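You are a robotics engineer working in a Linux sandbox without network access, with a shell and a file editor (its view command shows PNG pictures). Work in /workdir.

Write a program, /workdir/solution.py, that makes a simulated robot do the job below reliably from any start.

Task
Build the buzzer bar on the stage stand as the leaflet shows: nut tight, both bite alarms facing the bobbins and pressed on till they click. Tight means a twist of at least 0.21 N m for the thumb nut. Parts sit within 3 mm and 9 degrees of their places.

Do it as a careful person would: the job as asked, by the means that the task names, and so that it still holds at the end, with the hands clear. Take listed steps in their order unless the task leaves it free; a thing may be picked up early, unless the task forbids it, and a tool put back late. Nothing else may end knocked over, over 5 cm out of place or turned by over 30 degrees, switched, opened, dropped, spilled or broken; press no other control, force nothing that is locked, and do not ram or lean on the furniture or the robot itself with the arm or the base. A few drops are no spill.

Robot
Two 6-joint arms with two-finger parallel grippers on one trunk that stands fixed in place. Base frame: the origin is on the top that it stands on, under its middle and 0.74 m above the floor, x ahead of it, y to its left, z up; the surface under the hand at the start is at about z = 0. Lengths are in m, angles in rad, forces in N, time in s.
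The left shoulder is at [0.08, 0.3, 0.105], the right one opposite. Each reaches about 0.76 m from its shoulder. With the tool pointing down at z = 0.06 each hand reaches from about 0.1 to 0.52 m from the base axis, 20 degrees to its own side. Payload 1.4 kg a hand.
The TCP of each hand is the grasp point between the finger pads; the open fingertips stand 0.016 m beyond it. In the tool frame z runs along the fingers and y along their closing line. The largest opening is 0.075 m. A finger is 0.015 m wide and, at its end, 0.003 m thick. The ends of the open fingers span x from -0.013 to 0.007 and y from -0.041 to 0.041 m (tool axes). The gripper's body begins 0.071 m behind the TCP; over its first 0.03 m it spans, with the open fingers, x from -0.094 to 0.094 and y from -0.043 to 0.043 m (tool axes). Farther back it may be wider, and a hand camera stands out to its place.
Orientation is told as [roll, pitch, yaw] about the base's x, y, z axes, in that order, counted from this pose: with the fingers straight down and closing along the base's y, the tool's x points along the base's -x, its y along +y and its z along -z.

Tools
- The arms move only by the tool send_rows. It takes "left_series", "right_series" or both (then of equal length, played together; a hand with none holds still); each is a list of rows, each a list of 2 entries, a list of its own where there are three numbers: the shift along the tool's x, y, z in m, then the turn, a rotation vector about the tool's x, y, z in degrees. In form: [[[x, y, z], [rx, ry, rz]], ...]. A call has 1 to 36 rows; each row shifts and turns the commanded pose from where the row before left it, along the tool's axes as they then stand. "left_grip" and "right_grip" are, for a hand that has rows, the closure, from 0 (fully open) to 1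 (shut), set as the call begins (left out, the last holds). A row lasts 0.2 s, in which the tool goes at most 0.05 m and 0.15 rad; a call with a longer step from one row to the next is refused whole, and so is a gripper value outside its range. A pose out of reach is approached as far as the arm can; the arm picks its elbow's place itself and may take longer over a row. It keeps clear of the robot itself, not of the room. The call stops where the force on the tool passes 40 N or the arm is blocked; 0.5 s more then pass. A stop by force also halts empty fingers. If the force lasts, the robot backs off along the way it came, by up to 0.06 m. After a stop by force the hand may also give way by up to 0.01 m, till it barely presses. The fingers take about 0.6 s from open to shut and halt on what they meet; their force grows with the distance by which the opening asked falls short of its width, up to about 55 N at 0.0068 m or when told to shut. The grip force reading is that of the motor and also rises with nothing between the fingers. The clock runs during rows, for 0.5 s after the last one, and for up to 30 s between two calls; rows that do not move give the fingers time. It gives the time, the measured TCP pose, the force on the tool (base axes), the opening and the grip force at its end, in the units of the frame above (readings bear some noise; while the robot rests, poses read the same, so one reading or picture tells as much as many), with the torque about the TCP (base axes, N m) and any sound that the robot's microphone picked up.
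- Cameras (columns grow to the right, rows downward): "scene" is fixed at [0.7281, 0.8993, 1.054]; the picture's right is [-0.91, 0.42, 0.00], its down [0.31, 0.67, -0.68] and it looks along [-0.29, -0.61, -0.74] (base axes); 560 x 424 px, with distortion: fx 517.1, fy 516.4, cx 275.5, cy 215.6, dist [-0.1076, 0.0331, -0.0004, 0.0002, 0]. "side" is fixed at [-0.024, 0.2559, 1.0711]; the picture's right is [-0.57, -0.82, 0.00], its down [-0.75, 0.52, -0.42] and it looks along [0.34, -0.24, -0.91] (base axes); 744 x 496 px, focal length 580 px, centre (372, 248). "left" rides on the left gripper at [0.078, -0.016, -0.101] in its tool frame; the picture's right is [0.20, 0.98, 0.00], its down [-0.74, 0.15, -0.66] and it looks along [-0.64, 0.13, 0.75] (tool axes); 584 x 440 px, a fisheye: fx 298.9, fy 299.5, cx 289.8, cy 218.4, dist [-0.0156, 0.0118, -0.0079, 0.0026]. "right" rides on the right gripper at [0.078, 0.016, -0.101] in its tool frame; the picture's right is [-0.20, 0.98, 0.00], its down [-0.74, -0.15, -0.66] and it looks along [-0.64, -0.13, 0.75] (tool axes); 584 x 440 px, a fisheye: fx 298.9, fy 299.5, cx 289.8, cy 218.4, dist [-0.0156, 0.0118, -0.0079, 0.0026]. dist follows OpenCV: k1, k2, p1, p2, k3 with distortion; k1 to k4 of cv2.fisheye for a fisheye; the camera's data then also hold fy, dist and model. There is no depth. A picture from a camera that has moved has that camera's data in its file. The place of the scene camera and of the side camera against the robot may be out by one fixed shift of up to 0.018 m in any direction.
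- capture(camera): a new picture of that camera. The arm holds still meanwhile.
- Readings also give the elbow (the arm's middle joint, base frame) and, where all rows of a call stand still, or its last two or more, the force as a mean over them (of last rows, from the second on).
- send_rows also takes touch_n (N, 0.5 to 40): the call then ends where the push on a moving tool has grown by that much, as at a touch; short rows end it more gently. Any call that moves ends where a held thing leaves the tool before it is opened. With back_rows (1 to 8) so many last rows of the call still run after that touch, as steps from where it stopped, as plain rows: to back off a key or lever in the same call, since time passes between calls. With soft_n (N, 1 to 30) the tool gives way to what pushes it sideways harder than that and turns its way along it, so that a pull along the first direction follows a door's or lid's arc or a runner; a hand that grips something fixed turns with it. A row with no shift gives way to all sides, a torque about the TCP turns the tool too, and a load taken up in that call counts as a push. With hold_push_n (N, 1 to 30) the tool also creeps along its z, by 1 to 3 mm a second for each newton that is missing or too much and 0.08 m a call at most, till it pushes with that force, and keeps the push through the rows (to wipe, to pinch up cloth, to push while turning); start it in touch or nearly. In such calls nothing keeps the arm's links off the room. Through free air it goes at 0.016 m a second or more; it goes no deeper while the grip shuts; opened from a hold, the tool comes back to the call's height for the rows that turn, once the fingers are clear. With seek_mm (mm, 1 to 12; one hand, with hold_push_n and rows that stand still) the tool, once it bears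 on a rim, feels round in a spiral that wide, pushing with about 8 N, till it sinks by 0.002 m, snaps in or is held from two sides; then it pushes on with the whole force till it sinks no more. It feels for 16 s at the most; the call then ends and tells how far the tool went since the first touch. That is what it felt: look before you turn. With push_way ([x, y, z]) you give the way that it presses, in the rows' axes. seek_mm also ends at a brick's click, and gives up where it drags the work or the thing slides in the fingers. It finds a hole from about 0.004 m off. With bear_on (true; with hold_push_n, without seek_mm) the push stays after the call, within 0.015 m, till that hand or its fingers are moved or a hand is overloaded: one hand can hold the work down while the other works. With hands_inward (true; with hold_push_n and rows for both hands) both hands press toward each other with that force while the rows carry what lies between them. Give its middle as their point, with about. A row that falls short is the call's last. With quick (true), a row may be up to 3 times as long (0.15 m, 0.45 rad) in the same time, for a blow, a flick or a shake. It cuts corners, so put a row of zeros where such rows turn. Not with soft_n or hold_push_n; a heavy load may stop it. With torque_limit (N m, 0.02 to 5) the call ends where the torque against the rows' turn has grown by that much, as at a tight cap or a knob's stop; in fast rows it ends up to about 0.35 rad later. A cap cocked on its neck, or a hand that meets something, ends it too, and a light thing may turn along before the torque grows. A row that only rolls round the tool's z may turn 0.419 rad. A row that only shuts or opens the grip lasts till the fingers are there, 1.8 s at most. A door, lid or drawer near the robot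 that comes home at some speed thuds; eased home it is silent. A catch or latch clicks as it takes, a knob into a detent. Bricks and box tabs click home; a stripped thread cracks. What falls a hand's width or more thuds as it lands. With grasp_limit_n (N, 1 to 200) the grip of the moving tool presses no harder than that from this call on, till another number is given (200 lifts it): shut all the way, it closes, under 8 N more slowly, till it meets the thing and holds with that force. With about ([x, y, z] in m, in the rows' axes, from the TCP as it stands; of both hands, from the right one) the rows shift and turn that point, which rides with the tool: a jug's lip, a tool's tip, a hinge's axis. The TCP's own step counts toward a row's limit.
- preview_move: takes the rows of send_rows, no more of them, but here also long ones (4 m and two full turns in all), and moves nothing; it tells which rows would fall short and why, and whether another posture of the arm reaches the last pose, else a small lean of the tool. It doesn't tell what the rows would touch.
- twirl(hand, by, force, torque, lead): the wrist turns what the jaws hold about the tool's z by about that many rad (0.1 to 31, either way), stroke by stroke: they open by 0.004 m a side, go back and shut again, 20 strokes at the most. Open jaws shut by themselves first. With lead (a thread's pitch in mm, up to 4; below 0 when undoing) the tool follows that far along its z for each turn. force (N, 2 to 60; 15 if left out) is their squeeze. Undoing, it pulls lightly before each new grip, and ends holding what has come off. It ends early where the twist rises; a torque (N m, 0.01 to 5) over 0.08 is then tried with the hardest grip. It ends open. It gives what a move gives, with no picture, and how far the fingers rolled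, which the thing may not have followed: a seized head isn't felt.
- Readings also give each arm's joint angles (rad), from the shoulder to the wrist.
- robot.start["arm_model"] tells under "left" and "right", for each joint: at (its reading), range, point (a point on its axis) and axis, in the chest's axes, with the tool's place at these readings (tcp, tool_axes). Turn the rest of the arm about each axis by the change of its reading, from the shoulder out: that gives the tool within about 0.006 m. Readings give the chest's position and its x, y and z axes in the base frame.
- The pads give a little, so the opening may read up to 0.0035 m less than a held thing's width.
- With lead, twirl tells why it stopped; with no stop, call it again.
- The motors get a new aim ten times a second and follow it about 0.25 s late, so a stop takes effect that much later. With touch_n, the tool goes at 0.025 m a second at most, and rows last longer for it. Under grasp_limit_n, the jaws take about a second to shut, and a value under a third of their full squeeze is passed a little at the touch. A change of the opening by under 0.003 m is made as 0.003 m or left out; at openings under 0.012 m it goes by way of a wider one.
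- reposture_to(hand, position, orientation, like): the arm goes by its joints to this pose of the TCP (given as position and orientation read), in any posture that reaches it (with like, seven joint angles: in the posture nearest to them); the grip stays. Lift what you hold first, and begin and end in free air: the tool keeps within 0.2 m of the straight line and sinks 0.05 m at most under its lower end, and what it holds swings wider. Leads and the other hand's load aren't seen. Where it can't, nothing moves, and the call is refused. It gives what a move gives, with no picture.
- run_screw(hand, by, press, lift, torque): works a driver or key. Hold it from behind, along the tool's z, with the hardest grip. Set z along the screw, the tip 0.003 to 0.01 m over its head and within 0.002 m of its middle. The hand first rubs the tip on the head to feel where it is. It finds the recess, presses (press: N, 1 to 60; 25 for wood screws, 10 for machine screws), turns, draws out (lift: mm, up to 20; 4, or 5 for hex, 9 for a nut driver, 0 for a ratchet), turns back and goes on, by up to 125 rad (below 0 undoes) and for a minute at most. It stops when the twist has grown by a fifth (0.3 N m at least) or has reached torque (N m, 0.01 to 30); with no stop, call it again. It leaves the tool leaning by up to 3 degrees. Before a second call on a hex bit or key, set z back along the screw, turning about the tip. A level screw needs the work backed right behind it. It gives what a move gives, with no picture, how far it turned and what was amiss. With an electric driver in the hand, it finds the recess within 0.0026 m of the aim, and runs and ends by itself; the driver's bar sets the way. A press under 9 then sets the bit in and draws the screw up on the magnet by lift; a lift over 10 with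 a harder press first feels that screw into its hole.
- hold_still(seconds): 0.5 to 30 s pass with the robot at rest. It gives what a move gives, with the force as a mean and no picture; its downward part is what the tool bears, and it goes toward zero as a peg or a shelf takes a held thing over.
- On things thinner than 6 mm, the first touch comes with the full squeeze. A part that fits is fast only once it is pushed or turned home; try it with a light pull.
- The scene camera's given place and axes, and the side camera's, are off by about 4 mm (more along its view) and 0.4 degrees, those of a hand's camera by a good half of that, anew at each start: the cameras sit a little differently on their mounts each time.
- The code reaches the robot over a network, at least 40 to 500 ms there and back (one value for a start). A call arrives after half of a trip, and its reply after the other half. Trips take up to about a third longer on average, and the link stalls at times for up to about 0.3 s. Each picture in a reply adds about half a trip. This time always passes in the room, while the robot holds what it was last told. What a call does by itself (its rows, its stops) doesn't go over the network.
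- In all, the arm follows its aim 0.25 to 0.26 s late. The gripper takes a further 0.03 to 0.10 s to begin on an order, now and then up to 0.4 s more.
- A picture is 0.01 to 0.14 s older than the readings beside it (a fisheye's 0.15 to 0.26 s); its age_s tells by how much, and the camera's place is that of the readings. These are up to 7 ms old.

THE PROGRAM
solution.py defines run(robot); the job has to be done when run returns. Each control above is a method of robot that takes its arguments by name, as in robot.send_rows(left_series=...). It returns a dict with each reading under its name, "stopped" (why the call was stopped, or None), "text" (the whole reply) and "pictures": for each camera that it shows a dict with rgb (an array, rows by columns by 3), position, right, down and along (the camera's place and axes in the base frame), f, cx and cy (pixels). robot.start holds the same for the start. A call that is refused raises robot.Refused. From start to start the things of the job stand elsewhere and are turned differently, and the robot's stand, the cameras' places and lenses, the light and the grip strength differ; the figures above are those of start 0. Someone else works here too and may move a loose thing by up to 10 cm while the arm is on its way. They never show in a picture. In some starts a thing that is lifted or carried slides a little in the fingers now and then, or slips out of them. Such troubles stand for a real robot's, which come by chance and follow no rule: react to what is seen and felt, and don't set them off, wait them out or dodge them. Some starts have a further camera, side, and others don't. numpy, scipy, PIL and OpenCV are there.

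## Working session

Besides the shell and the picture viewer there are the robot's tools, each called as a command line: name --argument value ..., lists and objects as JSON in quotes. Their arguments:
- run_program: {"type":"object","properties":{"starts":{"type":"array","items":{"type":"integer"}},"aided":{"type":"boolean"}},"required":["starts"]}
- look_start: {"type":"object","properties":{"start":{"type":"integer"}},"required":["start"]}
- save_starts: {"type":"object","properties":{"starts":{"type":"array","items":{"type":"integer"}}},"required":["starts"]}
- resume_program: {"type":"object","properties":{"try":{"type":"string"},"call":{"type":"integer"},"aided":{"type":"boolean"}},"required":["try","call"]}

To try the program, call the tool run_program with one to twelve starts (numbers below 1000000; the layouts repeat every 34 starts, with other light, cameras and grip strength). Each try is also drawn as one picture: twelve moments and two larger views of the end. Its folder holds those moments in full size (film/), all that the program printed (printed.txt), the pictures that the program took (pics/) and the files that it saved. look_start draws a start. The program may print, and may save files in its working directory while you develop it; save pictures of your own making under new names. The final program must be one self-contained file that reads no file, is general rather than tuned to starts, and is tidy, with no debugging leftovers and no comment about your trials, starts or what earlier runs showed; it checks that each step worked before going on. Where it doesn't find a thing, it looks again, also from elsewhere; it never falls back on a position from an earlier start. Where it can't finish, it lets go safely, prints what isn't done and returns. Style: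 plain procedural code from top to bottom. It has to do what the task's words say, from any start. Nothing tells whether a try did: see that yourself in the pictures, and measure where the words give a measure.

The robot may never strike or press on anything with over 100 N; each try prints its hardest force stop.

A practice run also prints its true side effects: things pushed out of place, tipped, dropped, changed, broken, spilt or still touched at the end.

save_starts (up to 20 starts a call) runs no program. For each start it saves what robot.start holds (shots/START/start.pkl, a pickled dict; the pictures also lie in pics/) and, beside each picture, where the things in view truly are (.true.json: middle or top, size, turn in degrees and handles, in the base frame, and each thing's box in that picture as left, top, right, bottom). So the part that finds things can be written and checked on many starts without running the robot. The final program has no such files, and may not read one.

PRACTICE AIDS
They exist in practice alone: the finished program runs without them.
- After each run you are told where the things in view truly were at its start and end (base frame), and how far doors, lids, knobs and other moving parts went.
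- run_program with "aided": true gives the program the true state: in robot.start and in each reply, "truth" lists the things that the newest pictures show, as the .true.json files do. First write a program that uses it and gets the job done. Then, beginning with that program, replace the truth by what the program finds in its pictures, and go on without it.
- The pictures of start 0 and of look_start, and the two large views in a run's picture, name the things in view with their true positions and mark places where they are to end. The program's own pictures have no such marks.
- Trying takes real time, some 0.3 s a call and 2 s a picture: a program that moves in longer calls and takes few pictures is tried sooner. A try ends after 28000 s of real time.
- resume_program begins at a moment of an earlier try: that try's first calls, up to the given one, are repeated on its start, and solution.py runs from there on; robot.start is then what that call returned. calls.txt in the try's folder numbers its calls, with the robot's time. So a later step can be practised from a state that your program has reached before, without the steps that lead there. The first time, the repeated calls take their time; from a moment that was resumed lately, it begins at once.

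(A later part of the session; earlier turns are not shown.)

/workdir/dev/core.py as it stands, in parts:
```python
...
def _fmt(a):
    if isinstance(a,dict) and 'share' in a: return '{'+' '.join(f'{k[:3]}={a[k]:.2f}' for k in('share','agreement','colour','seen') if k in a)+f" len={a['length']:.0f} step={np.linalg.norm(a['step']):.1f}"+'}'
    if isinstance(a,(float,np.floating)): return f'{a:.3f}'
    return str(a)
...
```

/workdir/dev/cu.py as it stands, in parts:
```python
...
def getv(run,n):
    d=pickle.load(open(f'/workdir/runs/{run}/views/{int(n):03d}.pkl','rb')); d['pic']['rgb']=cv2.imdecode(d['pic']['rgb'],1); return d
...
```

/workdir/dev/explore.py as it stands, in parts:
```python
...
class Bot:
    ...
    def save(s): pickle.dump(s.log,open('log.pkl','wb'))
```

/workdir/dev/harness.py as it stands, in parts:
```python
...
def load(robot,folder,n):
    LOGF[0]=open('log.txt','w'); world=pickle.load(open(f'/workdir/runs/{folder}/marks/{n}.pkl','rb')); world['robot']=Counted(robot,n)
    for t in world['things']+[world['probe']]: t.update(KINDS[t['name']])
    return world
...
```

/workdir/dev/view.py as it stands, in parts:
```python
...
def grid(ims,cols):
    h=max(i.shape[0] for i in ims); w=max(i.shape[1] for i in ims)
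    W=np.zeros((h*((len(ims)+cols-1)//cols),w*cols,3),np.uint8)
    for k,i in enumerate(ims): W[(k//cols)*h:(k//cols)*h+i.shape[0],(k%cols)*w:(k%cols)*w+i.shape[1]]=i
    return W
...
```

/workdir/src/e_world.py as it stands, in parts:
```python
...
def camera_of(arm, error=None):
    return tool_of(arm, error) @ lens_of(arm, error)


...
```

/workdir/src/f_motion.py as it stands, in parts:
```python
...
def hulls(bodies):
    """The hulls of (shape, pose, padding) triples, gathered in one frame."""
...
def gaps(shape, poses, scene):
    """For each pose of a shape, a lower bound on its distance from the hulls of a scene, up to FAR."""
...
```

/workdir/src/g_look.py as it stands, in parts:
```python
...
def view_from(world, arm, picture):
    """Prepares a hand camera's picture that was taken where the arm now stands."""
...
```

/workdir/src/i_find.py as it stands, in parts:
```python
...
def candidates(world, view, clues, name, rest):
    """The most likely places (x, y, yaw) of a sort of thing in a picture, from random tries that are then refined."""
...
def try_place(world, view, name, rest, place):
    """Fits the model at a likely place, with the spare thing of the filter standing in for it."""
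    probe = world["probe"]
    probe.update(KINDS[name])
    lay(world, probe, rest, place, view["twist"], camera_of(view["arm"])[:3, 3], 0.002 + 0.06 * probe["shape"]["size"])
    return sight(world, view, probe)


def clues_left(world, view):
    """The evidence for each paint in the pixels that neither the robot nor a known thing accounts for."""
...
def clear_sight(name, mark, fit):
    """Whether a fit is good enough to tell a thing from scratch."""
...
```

```bash
cd /workdir; cat src/l_work.py
```

```text
# ---------------------------------------------------------------- picking up and putting down

SQUEEZE = 35


def rename_twin(world, thing, pose):
    """Takes a twin of a thing's pose as its pose."""
    put(world, thing, pose, np.zeros(6), pose, twist_of(world, thing))


def aim_error(arm, tool):
    step = to_step(inv(tool_of(arm)) @ tool)
    return np.linalg.norm(step[:3]) + 0.03 * np.linalg.norm(step[3:])


def attach(world, arm, thing, grip):
    """Notes that a thing is in a hand, where the closing fingers have centred it and, as far as they can, squared it."""
    tool = tool_of(arm)
    follows = adjoint(inv(tool)) @ (twist_of(world, thing) - arm_twist(world, arm, tool_of))
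    off = to_step(inv(tool) @ thing["pose"] @ grip["pose"]) * [1, 0, 1, 0, 1, 0]
    spread = np.r_[np.array([0.8, 0.4, 0.6]) * MM, np.array([1.0, 1.5, 1.5]) * DEG] + grip["askew"] * np.array([0.005] * 3 + [0.6, 0.2, 0.6])
    put(world, thing, from_step(off) @ inv(grip["pose"]), spread, shift(0, 0, 0.008), follows, arm["hand"])
    arm.update(load=thing, grip=grip, held=arm["opening"], studied=False)


def lose(world, arm):
    """Notes that the thing in a hand has left it for somewhere below."""
    thing = arm["load"]
    pose = pose_of(world, thing)
    put(world, thing, level(*pose[:2, 3], 0, yaw_of(pose)), np.r_[[0.005] * 2, 0.0002, 0.005, 0.005, 0.2], shift(*pose[:2, 3]))
    thing.update(sure=False, sights=0)
    arm["load"] = None
    LOG("LOST", thing["name"])


def holding(world, arm):
    if arm["load"] and arm["opening"] < 0.6 * arm["held"]:
        lose(world, arm)
    return arm["load"] is not None


def look_at_load(world, arm):
    """Looks how a thing sits in the hand, where it may have slid. Tells whether it is still there."""
    if holding(world, arm):
        look(world, arm)
    return arm["load"] is not None


def pick_up(world, thing, hold):
    """Takes a thing from the table, checking its place on the way. Tells whether it is lifted in the hand."""
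    arm, grip = hold["arm"], hold["grip"]
    rename_twin(world, thing, hold["pose"])
    planned = thing["pose"] @ grip["pose"]
    LOG("PICK", thing["name"], arm["hand"], hold["cost"], hold["opening"], grip["askew"], to_step(grip["pose"]), planned[:3, 3])
    if not go(world, arm, joints_to(arm, backed(planned, STAND_OFF))[0], min(hold["opening"], OPEN)):
        return False
    for distance in (0.016, 0.006):
        look(world, arm)
        tool = thing["pose"] @ grip["pose"]
        change = to_step(inv(planned) @ tool)
        if not just_seen(world, thing):
            thing.update(sights=min(thing["sights"], 1))
        if not just_seen(world, thing) or np.linalg.norm(change[:3]) > 0.008 or np.linalg.norm(change[3:]) > 0.2:
            LOG("pick: not there", change)
            return False
        if not glide(world, arm, backed(tool, distance), 1.0, 0.008):
            return False
    for trim in (0.8, 0.6, 0.6):
        if trim == 0.8 or aim_error(arm, tool) > 0.0012:
            glide(world, arm, tool, trim)
    LOG("at grip", to_step(inv(tool) @ tool_of(arm)) * 1000, world["reply"][arm["hand"] + "_ft_force"])
    if aim_error(arm, tool) < 0.004:
        send(world, arm, [], 0.0, grasp_limit_n=SQUEEZE)
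        LOG("closed", arm["opening"] * 1000, grip["width"] * 1000, world["reply"][arm["hand"] + "_finger_force"])
        if -0.0045 - 0.02 * grip["askew"] < arm["opening"] - grip["width"] < 0.004 + 0.02 * grip["askew"] and arm["opening"] > 0.001:
            attach(world, arm, thing, grip)
            look(world, arm)
            glide(world, arm, lifted(tool, LIFT))
            return holding(world, arm)
    let_go(world, arm, hold["opening"])
    loosen(world, thing, *play_of(thing, 3))
    return False


def let_go(world, arm, opening):
    """Opens a hand and draws it back."""
    tool = tool_of(arm)
    send(world, arm, [], min(opening, OPEN))
    arm["load"] = None
    return glide(world, arm, backed(tool, STAND_OFF), pace=0.008, rest=2)


def anywhere(world, arm):
    """A way to leave the thing in a hand on the table, as near as can be."""
    thing = arm["load"]
    places = np.vstack([free_places(world, thing, rest) for rest in range(thing["steady"])])
    now = pose_of(world, thing)
    turn = np.array([np.linalg.norm(to_step(inv(now) @ place)[3:]) for place in places])
    for k in np.argsort(np.linalg.norm(places[:, :2, 3] - now[:2, 3], axis=1) + 0.1 * turn)[:150]:
        hold = holds(world, thing, places[k], LIFT)[0]
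        if hold["cost"] < 0.6:
            return hold
    return None


def put_down(world, arm, places=()):
    """Sets the thing in a hand on the table, at one of some poses if it can. Tells whether the hand is empty."""
    thing = arm["load"]
    for place in [*places, None, None, None]:
        hold = None if place is None else holds(world, thing, place, LIFT)[0]
        hold = hold if hold and hold["cost"] < np.inf else anywhere(world, arm)
        LOG("PUT", thing["name"], hold and hold["pose"][:3, 3])
        if hold and go(world, arm, joints_to(arm, lifted(hold["pose"], LIFT) @ inv(thing["pose"]))[0]):
            look_at_load(world, arm)
        elif holding(world, arm):
            continue
        if not holding(world, arm):
            return True
        tool = hold["pose"] @ inv(thing["pose"])
        if joints_to(arm, tool)[1] > 0 and glide(world, arm, lifted(tool, 0.006), 1.0):
            glide(world, arm, lifted(tool, -0.0015), 0.8, 0.003)
            if not holding(world, arm):
                return True
            pose = pose_of(world, thing)
            rest = np.argmax([rest[2, :3] @ hold["pose"][2, :3] for rest in thing["rests"][:thing["steady"]]])
            flat = pose @ inv(thing["rests"][rest])
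            LOG("down", to_step(inv(hold["pose"]) @ pose) * 1000, world["reply"][arm["hand"] + "_ft_force"])
            lay(world, thing, rest, [*flat[:2, 3], yaw_of(flat)], twist_of(world, thing), pose[:3, 3] + UP, 0.002)
            let_go(world, arm, hold["opening"])
            look(world, arm)
            thing["sights"] = thing["sights"] if just_seen(world, thing) else 0
            return True
    return False


# ---------------------------------------------------------------- fitting a part on its post

def seat_of(world, step):
    return step["on"]["pose"] @ shift(*step["at"])


def off_seat(world, step, thing):
    """The shift and turn from a part's seat to the part."""
    return to_step(inv(seat_of(world, step)) @ pose_of(world, thing))


def tool_over(world, step, thing, height, wiggle=np.zeros(6)):
    return seat_of(world, step) @ shift(0, 0, height) @ from_step(wiggle) @ inv(thing["pose"])


def line_up(world, arm, step, watched):
    """Brings the hole of the part in a hand just over the end of its post, with the other hand's camera if that watches."""
    thing, top = arm["load"], step["top"]
    for height in (0.005, 0.002):
        if watched:
            loosen(world, thing, *play_of(thing, 0.7))
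            arm["studied"] = False
        if not look_at_load(world, arm):
            return False
        if watched:
            look(world, partner(world, arm))
        if not glide(world, arm, tool_over(world, step, thing, top + height), 1.0, rest=2):
            return False
        LOG("lined", off_seat(world, step, thing) * 1000)
    for _ in range(5):
        if np.hypot(*off_seat(world, step, thing)[:2]) < 0.0007:
            break
        glide(world, arm, tool_over(world, step, thing, top + 0.002), 0.6)
        LOG("lined", off_seat(world, step, thing) * 1000)
    return holding(world, arm)


def lower(world, arm, step, heights, most):
    """Lowers a part through heights over its seat till it lags by the most allowed. Tells how high it got."""
    thing = arm["load"]
    for height in heights:
        moved_on = glide(world, arm, tool_over(world, step, thing, height), pace=0.0025, rest=0)
        if not holding(world, arm):
            return np.inf
        off = off_seat(world, step, thing)
        LOG("lower", height * 1000, off * 1000, world["reply"][arm["hand"] + "_ft_force"])
        if not moved_on or off[2] - height > most:
            break
    return off[2]


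def slide_on(world, arm, step, reach):
    """Slides the part in a hand down its post, and wiggles it so far where it sticks. Tells whether it gets to its stop."""
    thing, height = arm["load"], step["top"] + 0.002
    for _ in range(4):
        height = lower(world, arm, step, np.r_[np.arange(height - 0.005, step["stop"], -0.004), step["stop"] - 0.002], 0.003)
        if height < step["stop"] + 0.003 or height == np.inf:
            break
        for a in np.arange(1, 9) * math.pi / 4:
            wiggle = np.r_[math.cos(a) * reach, math.sin(a) * reach, 0, 0, 0, math.sin(2 * a) * 0.05]
            glide(world, arm, tool_over(world, step, thing, height - 0.003, wiggle), rest=0)
            LOG("wiggle", off_seat(world, step, thing) * 1000, world["reply"][arm["hand"] + "_ft_force"])
            if not holding(world, arm):
                return False
            if off_seat(world, step, thing)[2] < height - 0.002:
                break
        else:
            return False
        height = off_seat(world, step, thing)[2]
    return height < step["stop"] + 0.003


def note_seated(world, step, lean, height=0.0):
    """Notes that a part is on its seat, or so high above it, where it may lean by some degrees."""
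    pose = seat_of(world, step) @ shift(0, 0, height)
    spread = np.r_[np.array([0.3, 0.3, 0.5 + 0.2 * lean]) * MM, np.array([lean, lean, 2.0]) * DEG]
    put(world, step["part"], pose, spread, pose, twist_of(world, step["on"]))
    step["part"].update(seat=step, last=0)


def confirm(world, step, since=0):
    """Looks till a part has been seen on its seat since a given look. Tells whether it has."""
    thing = step["part"]
    for _ in range(3):
        if thing["last"] <= since:
            middle = carry(thing["pose"], [thing["shape"]["centre"]])
            arm = go_look(world, list(world["arms"].values()), middle, lambda sharp: sharp ** 2, (0.18, 0.26))
            if arm:
                look(world, arm)
    off = off_seat(world, step, thing)
    LOG("SEATED", thing["name"], thing["last"] > since, off[:3] * 1000, off[3:] / DEG)
    return thing["last"] > since and np.linalg.norm(off[:3] - UP * step["stop"] / 2) < 0.004 + step["stop"] / 2


def fit_on(world, arm, step):
    """Puts the part in a hand on its post and lets go. Tells whether it got there; if not, the hand may still hold it."""
    thing = arm["load"]
    hold = holds(world, thing, seat_of(world, step), step["top"] + HOVER)[0]
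    LOG("FIT", thing["name"], hold["cost"])
    if hold["cost"] == np.inf:
        return False
    twin = inv(hold["pose"]) @ seat_of(world, step)
    follows = adjoint(inv(tool_of(arm))) @ (twist_of(world, thing) - arm_twist(world, arm, tool_of))
    put(world, thing, thing["pose"] @ twin, np.zeros(6), np.eye(4), follows, arm["hand"])
    for part in world["things"]:
        if part["seat"]:
            loosen(world, part, *play_of(part, 0.5))
    above, home = tool_over(world, step, thing, step["top"] + HOVER), tool_over(world, step, thing, 0)
    if not go(world, arm, joints_to(arm, above)[0]) or not holding(world, arm):
        return False
    watched = watch(world, arm, [above, home, backed(home, STAND_OFF)])
    for reach in (0.002, 0.003, 0.004):
        if not line_up(world, arm, step, watched):
            return False
        MARK(world, "lined")
        world["clicked"] = False
        if slide_on(world, arm, step, reach) and ("alarm" not in thing["name"] or press_home(world, arm, step)):
            note_seated(world, step, 0.7 if step["stop"] > 0.002 else 3.5, step["stop"] * (thing["name"] == "nut"))
            let_go(world, arm, hold["opening"])
            look(world, partner(world, arm) if watched else arm)
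            return True
        if not holding(world, arm):
            return False
        glide(world, arm, tool_over(world, step, thing, step["top"] + 0.007), rest=2)
        loosen(world, thing, *play_of(thing, 1))
    glide(world, arm, tool_over(world, step, thing, step["top"] + HOVER), rest=2)
    return False


def press_home(world, arm, step):
    """Presses the alarm in a hand down its post, harder and harder till it clicks. Tells whether it did."""
    thing = arm["load"]
    send(world, arm, [], 0.0, grasp_limit_n=200)
    for depth in np.arange(0.002, 0.036, 0.003):
        if world["clicked"] or not holding(world, arm) or world["reply"][arm["hand"] + "_ft_force"][2] > 34:
            break
        if not glide(world, arm, tool_over(world, step, thing, -depth), rest=2):
            break
        LOG("press", depth, off_seat(world, step, thing) * 1000, world["reply"][arm["hand"] + "_ft_force"])
    if holding(world, arm):
        glide(world, arm, tool_over(world, step, thing, off_seat(world, step, thing)[2] - 0.001))
    return world["clicked"] and holding(world, arm)


# ---------------------------------------------------------------- tightening the nut

NUT_OPENING = 0.046
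FIRM = 0.38


def nut_stroke(world, step):
    """The arm, and its tool poses told from the nut's seat, for the longest clockwise stroke with little lean."""
    offers, yaws = [], np.arange(44, -44, -1) * 0.14
    for arm in world["arms"].values():
        scene = scene_for(world, arm, [step["part"]], other_arm=False)
        for grip in GRIPS["nut"]:
            tools = seat_of(world, step) @ shift(0, 0, 0.003) @ rot_z(yaws) @ grip["pose"]
            q, margin = joints_to(arm, tools)
            free = np.flatnonzero((margin > 0.1) & (room(arm, q, scene, NUT_OPENING) > 0.001))
            for run in np.split(free, np.flatnonzero(np.diff(free) > 1) + 1):
                run = run[np.cumsum(joints_to(arm, lifted(tools[run], 0.025))[1] > 0.05) > 0][:23]
                offers.append((len(run) - 40 * grip["effort"], arm, inv(seat_of(world, step)) @ tools[run]))
    return max(offers, key=lambda offer: offer[0])[1:]


def sweep(world, arm, tools, **more):
    return send(world, arm, tool_at(arm["hand"], joints_to(arm, tools)[0]), **more)


def wring(world, arm, step, start):
    """Turns the nut on by small steps till it resists firmly. Tells the greatest twist that was read."""
    most = 0.0
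    for angle in np.arange(1, 11) * 0.03:
        sweep(world, arm, (seat_of(world, step) @ rot_z(-angle) @ start)[None], rest=3)
        lever = tool_of(arm)[:3, 3] - seat_of(world, step)[:3, 3]
        twist = world["reply"][arm["hand"] + "_ft_torque"][2] + np.cross(lever, world["reply"][arm["hand"] + "_ft_force"])[2]
        most = max(most, twist)
        LOG("wring", angle, yaw_of(tool_of(arm) @ inv(seat_of(world, step) @ start)), twist, arm["opening"], world["reply"][arm["hand"] + "_finger_force"])
        if most > FIRM + 0.12:
            break
    return most


def tighten(world, step):
    """Turns the nut down stroke by stroke. Tells whether it ends on the bar with a firm twist."""
    nut, (arm, tools) = step["part"], nut_stroke(world, step)
    LOG("STROKE", arm["hand"], len(tools), tilt_of(tools[0] @ DOWN) / DEG)
    make_way(world, arm, seat_of(world, step) @ tools[::5])
    if not go(world, arm, joints_to(arm, lifted(seat_of(world, step) @ tools[0], 0.025))[0], NUT_OPENING):
        return False
    look(world, arm)
    glide(world, arm, seat_of(world, step) @ tools[0])
    snug = tight = False
    for stroke in range(40):
        send(world, arm, [], 0.0, grasp_limit_n=200)
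        if snug:
            MARK(world, "snug")
            snug = tight = wring(world, arm, step, tools[0]) > FIRM
        else:
            snug = not sweep(world, arm, seat_of(world, step) @ tools[1:], torque_limit=0.25)
        here = np.argmin([aim_error(arm, tool) for tool in seat_of(world, step) @ tools])
        LOG("turned", stroke, here, world["reply"][arm["hand"] + "_ft_force"], world["reply"][arm["hand"] + "_ft_torque"])
        send(world, arm, [arm["aim"]] * 3 + list(tool_at(arm["hand"], joints_to(arm, seat_of(world, step) @ tools[here::-1])[0])), NUT_OPENING)
        loosen(world, nut, np.array([0, 0, 0.0007, 0, 0, 0]), nut["pose"])
        nut["pose"] = nut["pose"] @ shift(0, 0, -0.00125 * 0.14 * here / (2 * math.pi))
        if snug or stroke % 5 == 4:
            note_seated(world, named(world, "bar")[0]["seat"], 0.7 if tight else 3.5)
            look(world, arm)
            LOG("NUT", off_seat(world, step, nut) * 1000)
        if tight:
            break
    glide(world, arm, lifted(seat_of(world, step) @ tools[0], 0.025))
    return tight and off_seat(world, step, nut)[2] < 0.002


# ---------------------------------------------------------------- the job

def loose_parts(world):
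    return [thing for thing in world["things"] if thing["name"] in GRIPS and not thing["seat"] and not thing["holder"]]


def carry_out(world, thing, plan, step):
    """Does one planned move, and remembers where it fails. Tells whether it seated the part."""
    take, leave, seating = plan
    arm, tools = take["arm"], [hold["pose"] @ hold["grip"]["pose"] for hold in (take, leave)]
    make_way(world, arm, tools)
    taken = pick_up(world, thing, take)
    if taken and seating and fit_on(world, arm, step):
        return True
    stuck = not taken or aim_error(arm, lifted(tools[0], LIFT)) < 0.015
    if seating or not taken:
        thing["failures"].append((arm["hand"], tools[0 if stuck else 1]))
    if holding(world, arm):
        put_down(world, arm, [leave["pose"]] * (not seating) + [take["pose"]] * bool(stuck))
    return False


def move_aside(world, thing, steps):
    step = next(step for step in steps if step["part"] is thing)
    for _ in range(3):
        if not survey(world, [thing], 20):
            return False
        before = thing["pose"][:2, 3]
        plan = plan_for(world, thing, step["nominal"], step["top"] + HOVER, aside=True)
        if plan is None:
            return False
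        carry_out(world, thing, plan, step)
        if np.linalg.norm(thing["pose"][:2, 3] - plan[1]["pose"][:2, 3]) < 0.02:
            return True
    return False


def unblock(world, thing, step, steps):
    """Moves aside the loose part that is most in the way of taking a thing or of seating it."""
    stuck = np.isinf(costs_of(holds(world, thing, thing["pose"], LIFT)).min())
    pose, rise = (thing["pose"], LIFT) if stuck else (step["nominal"], step["top"] + HOVER)
    offers = []
    for other in loose_parts(world):
        if other is not thing and other["pose"] is not None and np.linalg.norm(other["pose"][:2, 3] - pose[:2, 3]) < 0.22:
            apart = np.linalg.norm(other["pose"][:2, 3] - pose[:2, 3])
            without = dict(world, things=[t for t in world["things"] if t is not other])
            offers.append((min(costs_of(holds(without, thing, pose, rise, not stuck)).min(), 5) + apart, other))
    return any(move_aside(world, other, steps) for _, other in sorted(offers, key=lambda offer: offer[0])[:2])


def assign_parts(world):
    """The leaflet's steps with the parts that they take, of a pair each to the nearer side."""
    stand, leaflet = named(world, "stand")[0], named(world, "leaflet")[0]
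    if (inv(stand["pose"]) @ leaflet["pose"])[1, 3] < 0:
        rename_twin(world, stand, stand["pose"] @ rot_z(math.pi))
    steps = []
    for name, on, at, top, stop in STEPS:
        free = [thing for thing in named(world, name) if not any(thing is step["part"] for step in steps)]
        part = min(free, key=lambda thing: 0 if thing["pose"] is None else (inv(stand["pose"]) @ thing["pose"])[0, 3])
        at = np.array(at) * MM
        steps.append(dict(part=part, on=stand if on is None else steps[on]["part"], at=at, top=top * MM,
                          stop=stop * MM, nominal=(stand["pose"] if on is None else steps[on]["nominal"]) @ shift(*at)))
    return steps


def clear_site(world, steps):
    """Moves aside the parts that the growing set would hem in, or that would be in the way of its building."""
    for number, step in enumerate(steps[1:], 1):
        thing = step["part"]
        built = [(earlier["part"]["shape"], earlier["nominal"], 0.0) for earlier in steps[:number]]
        if thing["sure"] and np.linalg.norm(thing["pose"][:2, 3] - steps[0]["nominal"][:2, 3]) < 0.25:
            now, later = (costs_of(holds(world, thing, thing["pose"], LIFT, more=more)).min() for more in ((), built))
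            in_way = gaps(thing["shape"], np.array([lifted(thing["pose"], up) for up in (0, 0.03, 0.06, 0.09)]), hulls(built)).min() < 0.012
            LOG("site", thing["name"], now, later, in_way)
            if (in_way or later > min(now + 0.7, 3)) and not move_aside(world, thing, steps):
                unblock(world, thing, step, steps)
                move_aside(world, thing, steps)


def do_step(world, step, steps):
    """Finds a step's part and fits it, with as many moves as it takes. Tells whether it is seen to be in its place."""
    thing = step["part"]
    for _ in range(12):
        if thing["holder"] or not survey(world, [thing], 30):
            return False
        plan = plan_for(world, thing, seat_of(world, step), step["top"] + HOVER)
        if plan is None:
            LOG("no plan", thing["name"])
            if not unblock(world, thing, step, steps):
                return False
        elif carry_out(world, thing, plan, step):
            for earlier in steps if "alarm" in thing["name"] else ():
                if earlier["part"]["seat"] and earlier is not step and (earlier["at"][:2] == step["at"][:2]).all():
                    note_seated(world, earlier, 0.7)
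            if confirm(world, step):
                return thing["name"] != "nut" or tighten(world, step)
            thing.update(seat=None, sure=False, sights=0)
    return False


def get_ready(world):
    for arm in world["arms"].values():
        rise(world, arm)
    for arm in world["arms"].values():
        look(world, arm)
    survey(world, world["things"], 12)
    return survey(world, [thing for thing in world["things"] if thing["name"] != "peg block"], 30)
```

```bash
cd /workdir; cat dev/core.py dev/ed.py dev/harness.py dev/dry.py dev/draw.py dev/cu.py dev/aid.py dev/lg.sh dev/fake.py dev/replay.py
```

```text
import glob as _g,pickle,sys,time,json
LOGF=[None]
def _fmt(a):
    if isinstance(a,dict) and 'share' in a: return '{'+' '.join(f'{k[:3]}={a[k]:.2f}' for k in('share','agreement','colour','seen') if k in a)+f" len={a['length']:.0f} step={np.linalg.norm(a['step']):.1f}"+'}'
    if isinstance(a,(float,np.floating)): return f'{a:.3f}'
    return str(a)
def LOG(*a):
    if LOGF[0]: print(*map(_fmt,a),file=LOGF[0],flush=True)
for _f in sorted(_g.glob('/workdir/src/[a-x]_*.py')): exec(compile(open(_f).read(),_f,'exec'))
np.set_printoptions(precision=3,suppress=True,linewidth=170)
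def LOGVIEW(world,view): pass
def MARK(world,name): pass
import re
def sub(f,a,b):
    f='/workdir/src/'+f; s=open(f).read(); assert s.count(a)==1,(f,a[:60],s.count(a)); open(f,'w').write(s.replace(a,b))
def fn(f,name,text):
    "replace (or with text='' delete) a top-level function"
    f='/workdir/src/'+f; s=open(f).read()
    m=re.search(r'^def '+name+r'\(.*?(?=^\n\n\S|\Z)',s,re.S|re.M); assert m,(f,name)
    open(f,'w').write(s[:m.start()]+text.lstrip('\n')+s[m.end():] if text else s[:m.start()]+s[m.end():].lstrip('\n'))
# dev only: logging, checkpoints, comparison with the truth
import sys,os; sys.path.insert(0,'/workdir/dev')
import core
from core import *
from aid import truths,NAME
class Counted:
    def __init__(s,robot,n=0): s.r=robot; s.n=n; s.start=robot.start; s.Refused=robot.Refused; s.truth=None
    def __getattr__(s,k):
        f=getattr(s.r,k)
        def g(**a):
            s.n+=1; r=f(**a); s.truth=r.get('truth') or s.truth
            new={k:v for k,v in r.items() if not k.startswith(('left','right','chest')) and k not in('t','text','stopped','pictures','truth','taken') and not k.startswith('stopped')}
            if new: LOG('EXTRA',s.n,new)
            return r
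        return g
LAST={}
def logview(world,view):
    arm=view['arm']; C=camera_of(arm); os.makedirs('views',exist_ok=True); R=world['robot']
    S=[(t['name'],pose_of(world,t),t['sure'],t['last']==world['looks']) for t in world['things'] if t['pose'] is not None]
    pic=dict(view['picture']); pic['rgb']=cv2.imencode('.png',pic['rgb'])[1]
    pickle.dump(dict(pic=pic,C=C,things=S,truth=R.truth,n=R.n,t=world['reply'].get('t'),hand=arm['hand'],tool=tool_of(arm),opening=arm['opening']),open(f"views/{world['looks']:03d}.pkl",'wb'))
    if R.truth:
        for t in world['things']:
            if t['seat'] and t['last']==world['looks'] and t is [x['part'] for x in world['steps'] if x['part']['seat']][-1]:
                c=[x for x in R.truth if NAME.get(x['name'])==t['name']]
                if c:
                    x=min(c,key=lambda x:np.linalg.norm(x['centre']-t['pose'][:3,3])); LOG('   ON',t['name'],x['centre'],x['yaw'],x['tilt'],x['foot_top_z'],'est z',t['pose'][2,3]*1000)
    if R.truth and arm['load']:
        t=arm['load']; T=truths(R.truth); P=pose_of(world,t)
        ref=[x for x in named(world,'bar') if x is not t and x['seat']]
        c=[Q for n,Q in T if n==t['name']]
        if c:
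            mid=[t['shape']['centre']]; Q=min(c,key=lambda Q:np.linalg.norm(Q[:3,3]-P[:3,3])); d=carry(P,mid)[0]-carry(Q,mid)[0]
            B=[Q for n,Q in T if n=='bar']; m=[KINDS['bar']['shape']['centre']]
            e=d-(carry(ref[0]['pose'],m)[0]-carry(B[0],m)[0]) if ref and B else d*np.nan
            LOG('   TRUTH',t['name'],'abs',d*1e3,'rel',e*1e3,'tilt',round(tilt_of(P)/DEG,1),round(tilt_of(Q)/DEG,1),'dyaw',round(wrap(yaw_of(P)-yaw_of(Q))/DEG,1))
def mark(world,name):
    R=world['robot']; os.makedirs('marks',exist_ok=True); LOG('MARK',name,R.n,world['reply'].get('t'))
    strip=lambda t:{k:t.pop(k) for k in list(t) if k in('shape','rests') or isinstance(k,tuple)}
    kept=[strip(t) for t in world['things']+[world['probe']]]
    pickle.dump(dict(world,robot=None,reply={k:v for k,v in world['reply'].items() if k!='pictures'}),open(f'marks/{R.n}.pkl','wb'))
    for t,k in zip(world['things']+[world['probe']],kept): t.update(k)
core.LOGVIEW=logview; core.MARK=mark
def begin(robot):
    LOGF[0]=open('log.txt','w'); return new_world(Counted(robot))
def load(robot,folder,n):
    LOGF[0]=open('log.txt','w'); world=pickle.load(open(f'/workdir/runs/{folder}/marks/{n}.pkl','rb')); world['robot']=Counted(robot,n)
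    for t in world['things']+[world['probe']]: t.update(KINDS[t['name']])
    return world
def job(world,upto=99):
    if 'steps' not in world:
        LOG('READY',get_ready(world)); world['steps']=assign_parts(world); mark(world,'ready')
    if not world.get('cleared'):
        clear_site(world,world['steps']); world['cleared']=True
    for k,step in enumerate(world['steps'][:upto]):
        if step['part']['seat']: continue
        mark(world,f'step {k} {step["part"]["name"]}')
        if not do_step(world,step,world['steps']): print('failed',k); LOG('FAILED',k); return
    mark(world,'end')
# offline smoke test of the motion logic with the kinematic robot and a true world
from plan1 import *
import core
def nolook(world,arm):
    world['looks']+=1
    for t in world['things']:
        if t['sure']: t['last']=world['looks']; t['sights']=5
core.look=nolook
class F2(Fake):
    def send_rows(s,**k):
        r=super().send_rows(**k)
        for h in HANDS:
            r[h+'_ft_torque']=np.array([0,0,0.6]); r[h+'_finger_force']=0
            if s.open[h]<0.001: r[h+'_grip_width']=s.width
        r['heard']='snap'
        if 'torque_limit' in k: r['stopped']='torque'
        return r
pk=core.pick_up
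def pick(world,thing,hold):
    world['robot'].width=hold['grip']['width']; return pk(world,thing,hold)
core.pick_up=pick
tg=core.tighten
def tight(world,step):
    world['robot'].width=0.03; tg(world,step); step['part']['pose']=seat_of(world,step); return True
core.tighten=tight
def dump(world,tag,more=None): pickle.dump((dict(world,robot=None,things=[{k:v for k,v in t.items() if not isinstance(k,tuple)} for t in world['things']]) if 0 else world,more),open(f'/tmp/{tag}{world["n"]}.pkl','wb'))
rt=core.route
def rt2(world,arm,goal,scene,opening):
    r=rt(world,arm,goal,scene,opening)
    if r is None:
        world.setdefault('stuck',[]).append(0); len(world['stuck'])==1 and dump(world,'route',(arm['hand'],goal,opening))
        LOG('noroute',arm['q'],goal,room(arm,np.array([arm['q'],goal]),scene,opening,load_of(arm)),partner(world,arm)['q'])
    return r
core.route=rt2
def dry(s):
    world=true_world(s)
    if not world: return f'{s} no pegs'
    if any(not t['sure'] for t in world['things']): 
        for t in world['things']:
            if not t['sure']: t['skip']=True
    world['robot']=F2(s); world['n']=s; t0=time.time(); LOGF[0]=open(f'/tmp/dry{s}.txt','w')
    for t in world['things']: t['sights']=5
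    for arm in world['arms'].values(): rise(world,arm)
    steps=assign_parts(world); clear_site(world,steps); bad=[]
    for k,st in enumerate(steps):
        if st['part'].get('skip'): st['part'].update(sure=True); note_seated(world,st,0.1); continue
        if not do_step(world,st,steps): bad.append(k); dump(world,'fail',(steps,k)); break
    L=open(f'/tmp/dry{s}.txt').read(); W=[float(l.split()[1]) for l in L.split('\n') if l.startswith('watch')]
    return f"{s} {time.time()-t0:.0f}s rows {world['robot'].rows} picks {L.count('PICK')} noroute {L.count('t None')} noplan {L.count('no plan')} failed {bad} watch {np.round(W,2)}"
if __name__=='__main__':
    from multiprocessing import Pool
    for r in Pool(int(__import__("os").environ.get("NP",2))).imap(dry,map(int,sys.argv[1:])): print(r,flush=True)
from core import *
import view as V
COL=[(150,110,70),(30,30,30),(90,90,90),(170,170,190),(220,30,30),(30,60,220),(200,160,40),(150,220,40),(210,170,110),(240,240,240),(110,110,130)]
def render(bodies,eye,at,n=420,fov=0.55):
    eye=np.array(eye,float); z=unit(np.array(at)-eye); x=unit(np.cross(z,UP+[0.001,0,0])); y=np.cross(z,x)
    g=np.linspace(-fov,fov,n); a,b=np.meshgrid(g,g); rays=unit(z+a.reshape(-1,1)*x+b.reshape(-1,1)*y)
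    d,p,w=cast(bodies,eye,rays); im=np.array(COL,float)[p].reshape(n,n,3); D=np.minimum(d,-eye[2]/np.minimum(rays[:,2],-1e-3)).reshape(n,n)
    e=np.abs(cv2.Laplacian(D,cv2.CV_64F))>0.0004; im[e]=im[e]*0.5+60*(im[e].sum(1)[:,None]<150)
    return im.astype(np.uint8)
def bodies_of(w,q={}):
    return [(t['shape'],pose_of(w,t)) for t in w['things'] if t['pose'] is not None]+[(FIXTURES,np.eye(4))]+[b for h,a in w['arms'].items() for b in arm_bodies(a,q.get(h))]
# close-ups: cu.py run name view... [-h half] [-n px] [-p plain]
import sys; sys.path.insert(0,'/workdir/dev')
from harness import *
import view as V, hand0
def getv(run,n):
    d=pickle.load(open(f'/workdir/runs/{run}/views/{int(n):03d}.pkl','rb')); d['pic']['rgb']=cv2.imdecode(d['pic']['rgb'],1); return d
def closeups(run,name,n,half=None,px=400,near=None):
    d=getv(run,n); p=d['pic']; Ci=inv(d['C'])
    T=[(nm,Ci@P) for nm,P,_,_ in d['things']]
    at=d['tool'][:3,3] if near is None else np.array(near)
    P=min((P for nm,P,_,_ in d['things'] if nm==name),key=lambda P:np.linalg.norm(P[:3,3]-at)); sh=KINDS[name]['shape']
    im,warp=hand0.closeup(p,carry(Ci@P,[sh['centre']])[0],half or sh['size']*1.3,px,up=d['C'][2,:3])
    plain=im.copy(); H=[(s,Ci@Q) for s,Q in hand_bodies(d['hand'],d['tool'],d['opening'])]
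    for nm,Q in T:
        if nm!='leaflet': hand0.draw(im,p,KINDS[nm]['shape'],Q,[(KINDS[m]['shape'],R) for m,R in T if R is not Q],warp,(0,255,0) if nm==name else (255,0,255))
    cv2.putText(plain,str(n),(4,14),0,0.5,(255,255,0))
    return plain,im
if __name__=='__main__':
    a=sys.argv[1:]; o={}
    while a[-2:-1] and a[-2].startswith('-'): o[a[-2]]=float(a[-1]); a=a[:-2]
    R=[closeups(a[0],a[1],n,o.get('-h'),int(o.get('-n',400))) for n in a[2:]]
    V.save(V.grid([r[0] for r in R]+[r[1] for r in R],len(R)))
# helpers that use the practice truth
from core import *
NAME={'buzzer bar':'bar','bobbin arm':'arm','snag ears':'ears','red bobbin':'red bobbin','blue bobbin':'blue bobbin','thumb nut':'nut','red bite alarm':'red alarm','blue bite alarm':'blue alarm','peg block':'peg block','leaflet':'leaflet'}
def true_pose(t):
    k=NAME[t['name']]; m=KINDS[k]['shape']
    if k=='leaflet': return level(*t['centre'][:2],0,t['yaw']*DEG)
    P=shift(*t['centre'])@rot_z(t['yaw']*DEG)@rot_x(t['tilt']*DEG)@shift(*-m['centre'])
    if t['tilt']==0 and t['foot_top_z'][0]<0.001: P[2,3]=0
    return P
def truths(truth): return [(NAME[t['name']],true_pose(t)) for t in truth if t['name'] in NAME]
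def layout(s):
    from data import start_truth
    out=[]
    for n,P in truths(start_truth(s%34)):
        if not any(n==m and np.linalg.norm(P[:3,3]-Q[:3,3])<0.01 for m,Q in out): out.append((n,P))
    return out
#!/bin/bash
# short log of a run
grep -v '^   seen\|^   vague\|^look\|^found\|^lined\|^lower\|^wring\|^turned\|TRUTH\|^   shifted\|^at grip\|^site\|^   ON\|^wiggle\|taken\|^closed\|^down\|^press\|^go\|^watch' /workdir/runs/$1/log.txt | sed 's/^\(PICK [a-z ]* [0-9.]*\) .*\(\[[^[]*\]\)$/\1 \2/' | uniq -c | sed 's/^ *1 //' | cut -c1-${2:-90}
# kinematic stand-in for the robot, for checking the planner offline
from aid import *
from data import start_of
class Fake:
    class Refused(Exception): pass
    def __init__(s,n):
        s.start=start_of(n%34); s.pose={h:read_pose(s.start,h) for h in HANDS}; s.open={h:0.075 for h in HANDS}; s.rows=0; s.calls=0
        s.mount={h:inv(s.pose[h])@camera_pose(s.start['pictures'][h]) for h in HANDS}
    def reply(s):
        r=dict(stopped=None,text='')
        for h in HANDS:
            r[h+'_position']=s.pose[h][:3,3].copy(); r[h+'_orientation']=Rotation.from_matrix((s.pose[h]@inv(DOWN))[:3,:3]).as_euler('xyz'); r[h+'_grip_width']=s.open[h]; r[h+'_ft_force']=np.zeros(3)
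        return r
    def send_rows(s,**k):
        s.calls+=1
        for h in HANDS:
            for a,b in k.get(h+'_series',[]):
                assert np.linalg.norm(a)<=0.05 and np.linalg.norm(np.radians(b))<=0.15
                s.pose[h]=s.pose[h]@from_step(np.r_[a,np.radians(b)]); s.rows+=1
                if joints_for(h,s.pose[h])[1]<0: print('LIMIT',h,joints_for(h,s.pose[h])[0])
            if h+'_grip' in k: s.open[h]=0.075*(1-k[h+'_grip'])
        return s.reply()
    def capture(s,camera):
        C=s.pose[camera]@s.mount[camera]
        return dict(pictures={camera:dict(s.start['pictures'][camera],position=C[:3,3],right=C[:3,0],down=C[:3,1],along=C[:3,2])})
from aid import *
from data import *
import types
def surveys():
    for f in sorted(glob.glob('/workdir/runs/007_start*/survey.pkl')):
        s=int(f.split('start')[1].split('/')[0])
        if len(sys.argv)>1 and sys.argv[1].isdigit() and str(s) not in sys.argv[1:]: continue
        st,log=pickle.load(open(f,'rb')); yield s,new_world(types.SimpleNamespace(start=st)),log
def view_of(world,l):
    for h,R in l['reads'].items():
        if h!=l['hand']: note_pose(world,world['arms'][h],R)
    return view_from(world,world['arms'][l['hand']],l['pic'])
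def overlay(world,v,k=1.0,things=None):
    im=cv2.resize(v['picture']['rgb'],None,fx=k,fy=k,interpolation=cv2.INTER_CUBIC); C=camera_of(v['arm'])
    for t in things or world['things']:
        if t['pose'] is None: continue
        X=inv(C)@pose_of(world,t)
        if showing(world,v,t)[0]==0: continue
        mk=outline(v,t['shape'],X,[],300)
        for u in (project(v['picture'],carry(X,mk['at']))+.5)*k: cv2.circle(im,(int(u[0]),int(u[1])),0,(0,255,0) if t['sure'] else (255,0,255),-1)
    return im
```

```bash
cd /workdir; cat dev/plan1.py dev/data.py dev/view.py dev/bias.py | head -150; ls runs/015_start2 runs/015_start2/marks; ls runs/015_start2/views | wc -l
```

```text
from fake import *
def true_world(s):
    world=new_world(Fake(s)); T=layout(s); L=[P for n,P in T if n=='leaflet'][0]
    for n,P in T:
        t=[t for t in named(world,n) if t['pose'] is None]
        if t: put(world,t[0],P,np.zeros(6),P)
    pegs=[P for n,P in T if n=='peg block']
    if len(pegs)<2: return None
    yaw=round(yaw_of(L)/(np.pi/4))*np.pi/4
    S=level(*(pegs[0][:2,3]+pegs[1][:2,3])/2,0,yaw)@shift(0,-0.02,0); put(world,named(world,'stand')[0],S,np.zeros(6),S)
    for t in world['things']:
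        if t['pose'] is None: put(world,t,shift(3,3,0),np.zeros(6),np.eye(4)); t['sure']=False
    return world
def describe(world,t,m):
    if not m: return 'NONE r=%.2f'%min(np.linalg.norm(t['pose'][:2,3]-arm_base(h)[:2]) for h in HANDS)
    g=m[0]['grip']['pose']; p=np.degrees(np.arctan2(g[2,0],-g[2,2]))
    return f"{m[0]['arm']['hand'][0]}{p:.0f}:{m[0]['cost']+m[1]['cost']:.1f}"+('' if m[2] else '>')
if __name__=='__main__':
  for s in map(int,sys.argv[1:]):
    world=true_world(s)
    if not world: print(s,'no pegs'); continue
    done=[]; line=[]; t0=time.time(); goals=[]
    for name,on,at,top in STEPS:
        goal=(named(world,'stand')[0]['pose'] if on is None else goals[on])@shift(*np.array(at)*MM)
        ts=[t for t in named(world,name) if not any(t is d for d in done)]; t=min(ts,key=lambda t:np.linalg.norm(t['pose'][:3,3]-goal[:3,3]))
        ghost=[(d['shape'],g,0.) for d,g in zip(done,goals)]
        if ghost and t['sure'] and costs_of(holds(world,t,t['pose'],LIFT,more=ghost)).min()>1.2:
            m=plan_for(world,t,goal,top*MM+HOVER,True); line.append('ASIDE '+name+describe(world,t,m))
            if m: t['pose']=m[1]['pose']
        done.append(t); goals.append(goal)
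    for (name,on,at,top),t,goal in zip(STEPS,done,goals):
        txt=name[:5].strip()+'='
        for k in range(4 if t['sure'] else 0):
            m=plan_for(world,t,goal,top*MM+HOVER); txt+=describe(world,t,m)
            if not m or m[2]: break
            t['pose']=m[1]['pose']
        t['pose']=goal
        if 'NONE' in txt or txt.count('>')>1+('alarm' in name) or (m and m[1]['cost']>1): line.append(txt)
        line[:0]=[]; world['n']=world.get('n',0)+k+1
    print(s,f'{time.time()-t0:.0f}s',world['n'],*line,flush=True)
from core import *
import json,glob
import view as V
def start_truth(s):
    T={}
    for f in glob.glob(f'/workdir/shots/{s}/**/*.true.json',recursive=True):
        j=json.load(open(f))
        for t in (j if isinstance(j,list) else j['things']): T[(t['name'],tuple(t['centre']))]=t
    return list(T.values())
def start_of(s): return pickle.load(open(f'/workdir/shots/{s}/start.pkl','rb'))
import numpy as np, cv2, json, pickle
def load(p):
    d=json.load(open(p.replace('.png','.json'))); d['rgb']=cv2.imread(p)[:,:,::-1].copy(); return d
def camT(p):
    M=np.eye(4); u,_,v=np.linalg.svd(np.c_[p['right'],p['down'],p['along']]); M[:3,:3]=u@v; M[:3,3]=p['position']; return M
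def projc(p,X):
    x,y,z=X[...,0],X[...,1],X[...,2]
    m=p.get('model'); k=p.get('dist'); fy=p.get('fy',p['f'])
    if m=='fisheye':
        r=np.hypot(x,y)+1e-12; t=np.arctan2(r,z); t2=t*t
        s=t*(1+t2*(k[0]+t2*(k[1]+t2*(k[2]+t2*k[3]))))/r
        a,b=x*s,y*s
    else:
        a,b=x/z,y/z
        if m:
            r2=a*a+b*b; s=1+r2*(k[0]+r2*(k[1]+r2*k[4]))
            a,b=a*s+2*k[2]*a*b+k[3]*(r2+2*a*a), b*s+k[2]*(r2+2*b*b)+2*k[3]*a*b
    return np.stack([p['f']*a+p['cx'],fy*b+p['cy']],-1)
def proj(p,X,C=None):
    C=camT(p) if C is None else C
    return projc(p,(np.asarray(X,float)-C[:3,3])@C[:3,:3])
def look(p,at,half=0.06,n=500,up=(0,0,1),C=None,gamma=1.0):
    C=camT(p) if C is None else C
    at=np.array(at,float); a=at-C[:3,3]; a/=np.linalg.norm(a)
    r=np.cross(a,up); r/=np.linalg.norm(r); d=np.cross(a,r)
    g=np.linspace(-half,half,n); X=at+g[None,:,None]*r+g[:,None,None]*d
    uv=proj(p,X,C).astype(np.float32)
    im=cv2.remap(p['rgb'],uv[...,0],uv[...,1],cv2.INTER_CUBIC)
    return (255*(im/255.)**gamma).astype(np.uint8)
def grid(ims,cols):
    h=max(i.shape[0] for i in ims); w=max(i.shape[1] for i in ims)
    W=np.zeros((h*((len(ims)+cols-1)//cols),w*cols,3),np.uint8)
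    for k,i in enumerate(ims): W[(k//cols)*h:(k//cols)*h+i.shape[0],(k%cols)*w:(k%cols)*w+i.shape[1]]=i
    return W
def save(im,name='a'): cv2.imwrite(f'/workdir/pics/{name}.png',np.ascontiguousarray(im[:,:,::-1]))
# free fits on saved views against the filter's poses; also negatives
import sys; sys.path.insert(0,'/workdir/dev')
from harness import *
from cu import getv
import glob
def prep(run,n):
    d=getv(run,n); C=d['C']
    v=make_view(d['pic'],C,hand_bodies(d['hand'],d['tool'],d['opening']))
    return d,v
def one(job):
    run,n=job
    d,v=prep(run,n); C=d['C']; Ci=inv(C); out=[]; rng=np.random.default_rng(0)
    T=truths(d['truth']) if d['truth'] else []
    for nm,P,sure,seen in d['things']:
        if not sure or nm in('leaflet','peg block'): continue
        sh=KINDS[nm]['shape']; L=Ci@P; mid=carry(L,[sh['centre']])[0]; dist=np.linalg.norm(mid)
        if dist>0.3 or mid[2]<0.5*dist: continue
        at=carry(L,sh['at'][::7]); px=project(d['pic'],at); part=(sample(v['free'],px)>np.linalg.norm(at,axis=1)).mean()
        if part<0.4: continue
        others=[(KINDS[m]['shape'],Ci@Q) for m,Q,s,_ in d['things'] if Q is not P and s]
        u=mid/dist; cov=np.diag([0.001**2]*3+[(1.5*DEG)**2]*3); cov[:3,:3]+=np.outer(u,u)*(0.03*dist)**2
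        lever=adjoint(shift(*mid-L[:3,3])); 
        f=fit_model(v,sh,L,others,root_of(lever@cov@lever.T),rng)
        if not f: continue
        a,c=agreement(v,sh,f['pose'],others)
        m2=carry(f['pose'],[sh['centre']])[0]
        held=np.linalg.norm(carry(P,[sh['centre']])[0]-d['tool'][:3,3])<0.06 and d['opening']<0.043 and P[2,3]>0.004
        table=P[2,3]<0.002
        out.append(dict(run=run,n=n,name=nm,dist=dist,part=part,held=held,table=table,scale=np.linalg.norm(m2)/dist-1,share=f['share'],agr=a,col=c,length=f['length'],seen=f['seen']))
    return out
if __name__=='__main__':
    from multiprocessing import Pool
    jobs=[(r,int(f[-7:-4])) for r in sys.argv[1:] for f in sorted(glob.glob(f'/workdir/runs/{r}/views/*.pkl'))]
    R=sum(Pool(2).map(one,jobs,4),[]); pickle.dump(R,open('/workdir/dev/bias.pkl','wb'))
    for nm in KINDS:
        for lab,sel in(('table near',lambda r:r['table'] and r['dist']<0.19),('table far',lambda r:r['table'] and r['dist']>=0.19),('held',lambda r:r['held']),('seated',lambda r:not r['held'] and not r['table'])):
            S=[r for r in R if r['name']==nm and sel(r)]
            if S:
                g=lambda k:np.array([r[k] for r in S])
                print(f"{nm:12s}{lab:11s} n={len(S):3d} scale% {100*np.median(g('scale')):5.1f} sd {100*g('scale').std():4.1f} share",np.percentile(g('share'),[2,10,50]).round(2),'agr',np.percentile(g('agr'),[2,10,50]).round(2))
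runs/015_start2:
calls.txt
film
film.png
log.txt
marks
pics
printed.txt
solution.py
views

runs/015_start2/marks:
50.pkl
25
```

```bash
cd /workdir; cat > dev/t9.py <<'E'
import sys; sys.path.insert(0,'/workdir/dev')
from harness import *
from cu import getv
import types, view as V
from data import start_of
run='015_start2'
world=pickle.load(open(f'/workdir/runs/{run}/marks/50.pkl','rb'))
for t in world['things']+[world['probe']]: t.update(KINDS[t['name']])
for t in world['things']: print(t['name'],t['sure'],None if t['pose'] is None else t['pose'][:3,3])
for h,a in world['arms'].items(): print(h,a['error'][BASE])
ims=[]
for n in (13,15,22):
    d=getv(run,n); arm=world['arms'][d['hand']]
    v=view_from(world,arm,d['pic']); cl=clues_left(world,v)
    for mark,place in candidates(world,v,cl,'ears',0):
        fit=try_place(world,v,'ears',0,place)
        print(n,round(mark,2),place,core._fmt(fit),fit and clear_sight('ears',mark,fit),fit and gaps(KINDS['ears']['shape'],(camera_of(arm)@fit['pose'])[None],hulls([(FIXTURES,np.eye(4),0.)])))
    im=d['pic']['rgb'].copy(); im[v['free']<1]//=2; im[(v['free']<1)]+=np.uint8([0,60,0]); ims.append(im)
V.save(V.grid(ims,3))
E
cd dev; python3 t9.py
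```

```text
leaflet True [ 0.541 -0.091  0.   ]
stand True [ 0.322  0.161 -0.   ]
bar True [ 0.235  0.08  -0.   ]
ears True [ 0.439  0.19  -0.   ]
ears False None
red alarm True [0.272 0.354 0.011]
blue alarm True [ 0.188 -0.083  0.01 ]
peg block True [0.547 0.354 0.   ]
peg block True [ 0.129 -0.057  0.   ]
nut True [ 0.25  -0.111 -0.   ]
red bobbin True [0.176 0.344 0.   ]
blue bobbin True [0.07  0.049 0.   ]
arm True [0.596 0.519 0.   ]
arm True [0.515 0.128 0.   ]
left [-0.004  0.004 -0.001 -0.    -0.018 -0.004]
right [-0.011 -0.002 -0.002  0.002 -0.009 -0.001]
13 0.41 [0.122 0.209 2.323] {sha=0.88 agr=0.79 col=0.00 see=0.79 len=420 step=1.6} False [-0.006]
13 0.35 [ 0.088  0.17  -0.621] {sha=0.60 agr=0.53 col=0.00 see=0.85 len=532 step=3.1} False [-0.007]
13 0.33 [ 0.082 -0.118 -0.4  ] {sha=0.06 agr=-0.15 col=0.00 see=0.94 len=461 step=1.8} False [0.028]
13 0.31 [ 0.103 -0.105  1.866] {sha=0.12 agr=0.06 col=0.00 see=0.88 len=366 step=4.1} False [0.011]
15 0.38 [0.116 0.207 2.45 ] {sha=0.87 agr=0.87 col=0.00 see=0.89 len=451 step=0.6} False [-0.005]
15 0.32 [ 0.085  0.173 -0.707] {sha=0.73 agr=0.46 col=0.00 see=0.92 len=432 step=1.1} False [-0.005]
15 0.3 [ 0.097  0.199 -1.716] {sha=0.51 agr=0.60 col=0.00 see=0.88 len=450 step=0.9} False [-0.006]
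15 0.28 [0.328 0.305 2.263] {sha=0.31 agr=0.42 col=0.00 see=0.54 len=162 step=1.4} False [0.05]
22 0.41 [0.119 0.208 2.315] {sha=0.94 agr=0.56 col=0.00 see=0.84 len=470 step=1.4} True [-0.006]
22 0.37 [ 0.439 -0.421 -0.253] {sha=0.41 agr=0.96 col=0.00 see=0.50 len=97 step=4.2} False [0.05]
22 0.37 [ 0.457 -0.375  1.634] {sha=0.26 agr=0.72 col=0.00 see=0.52 len=145 step=4.4} False [0.05]
22 0.36 [ 0.43  -0.41  -2.426] {sha=0.38 agr=0.98 col=0.00 see=0.33 len=94 step=1.9} False [0.05]
```

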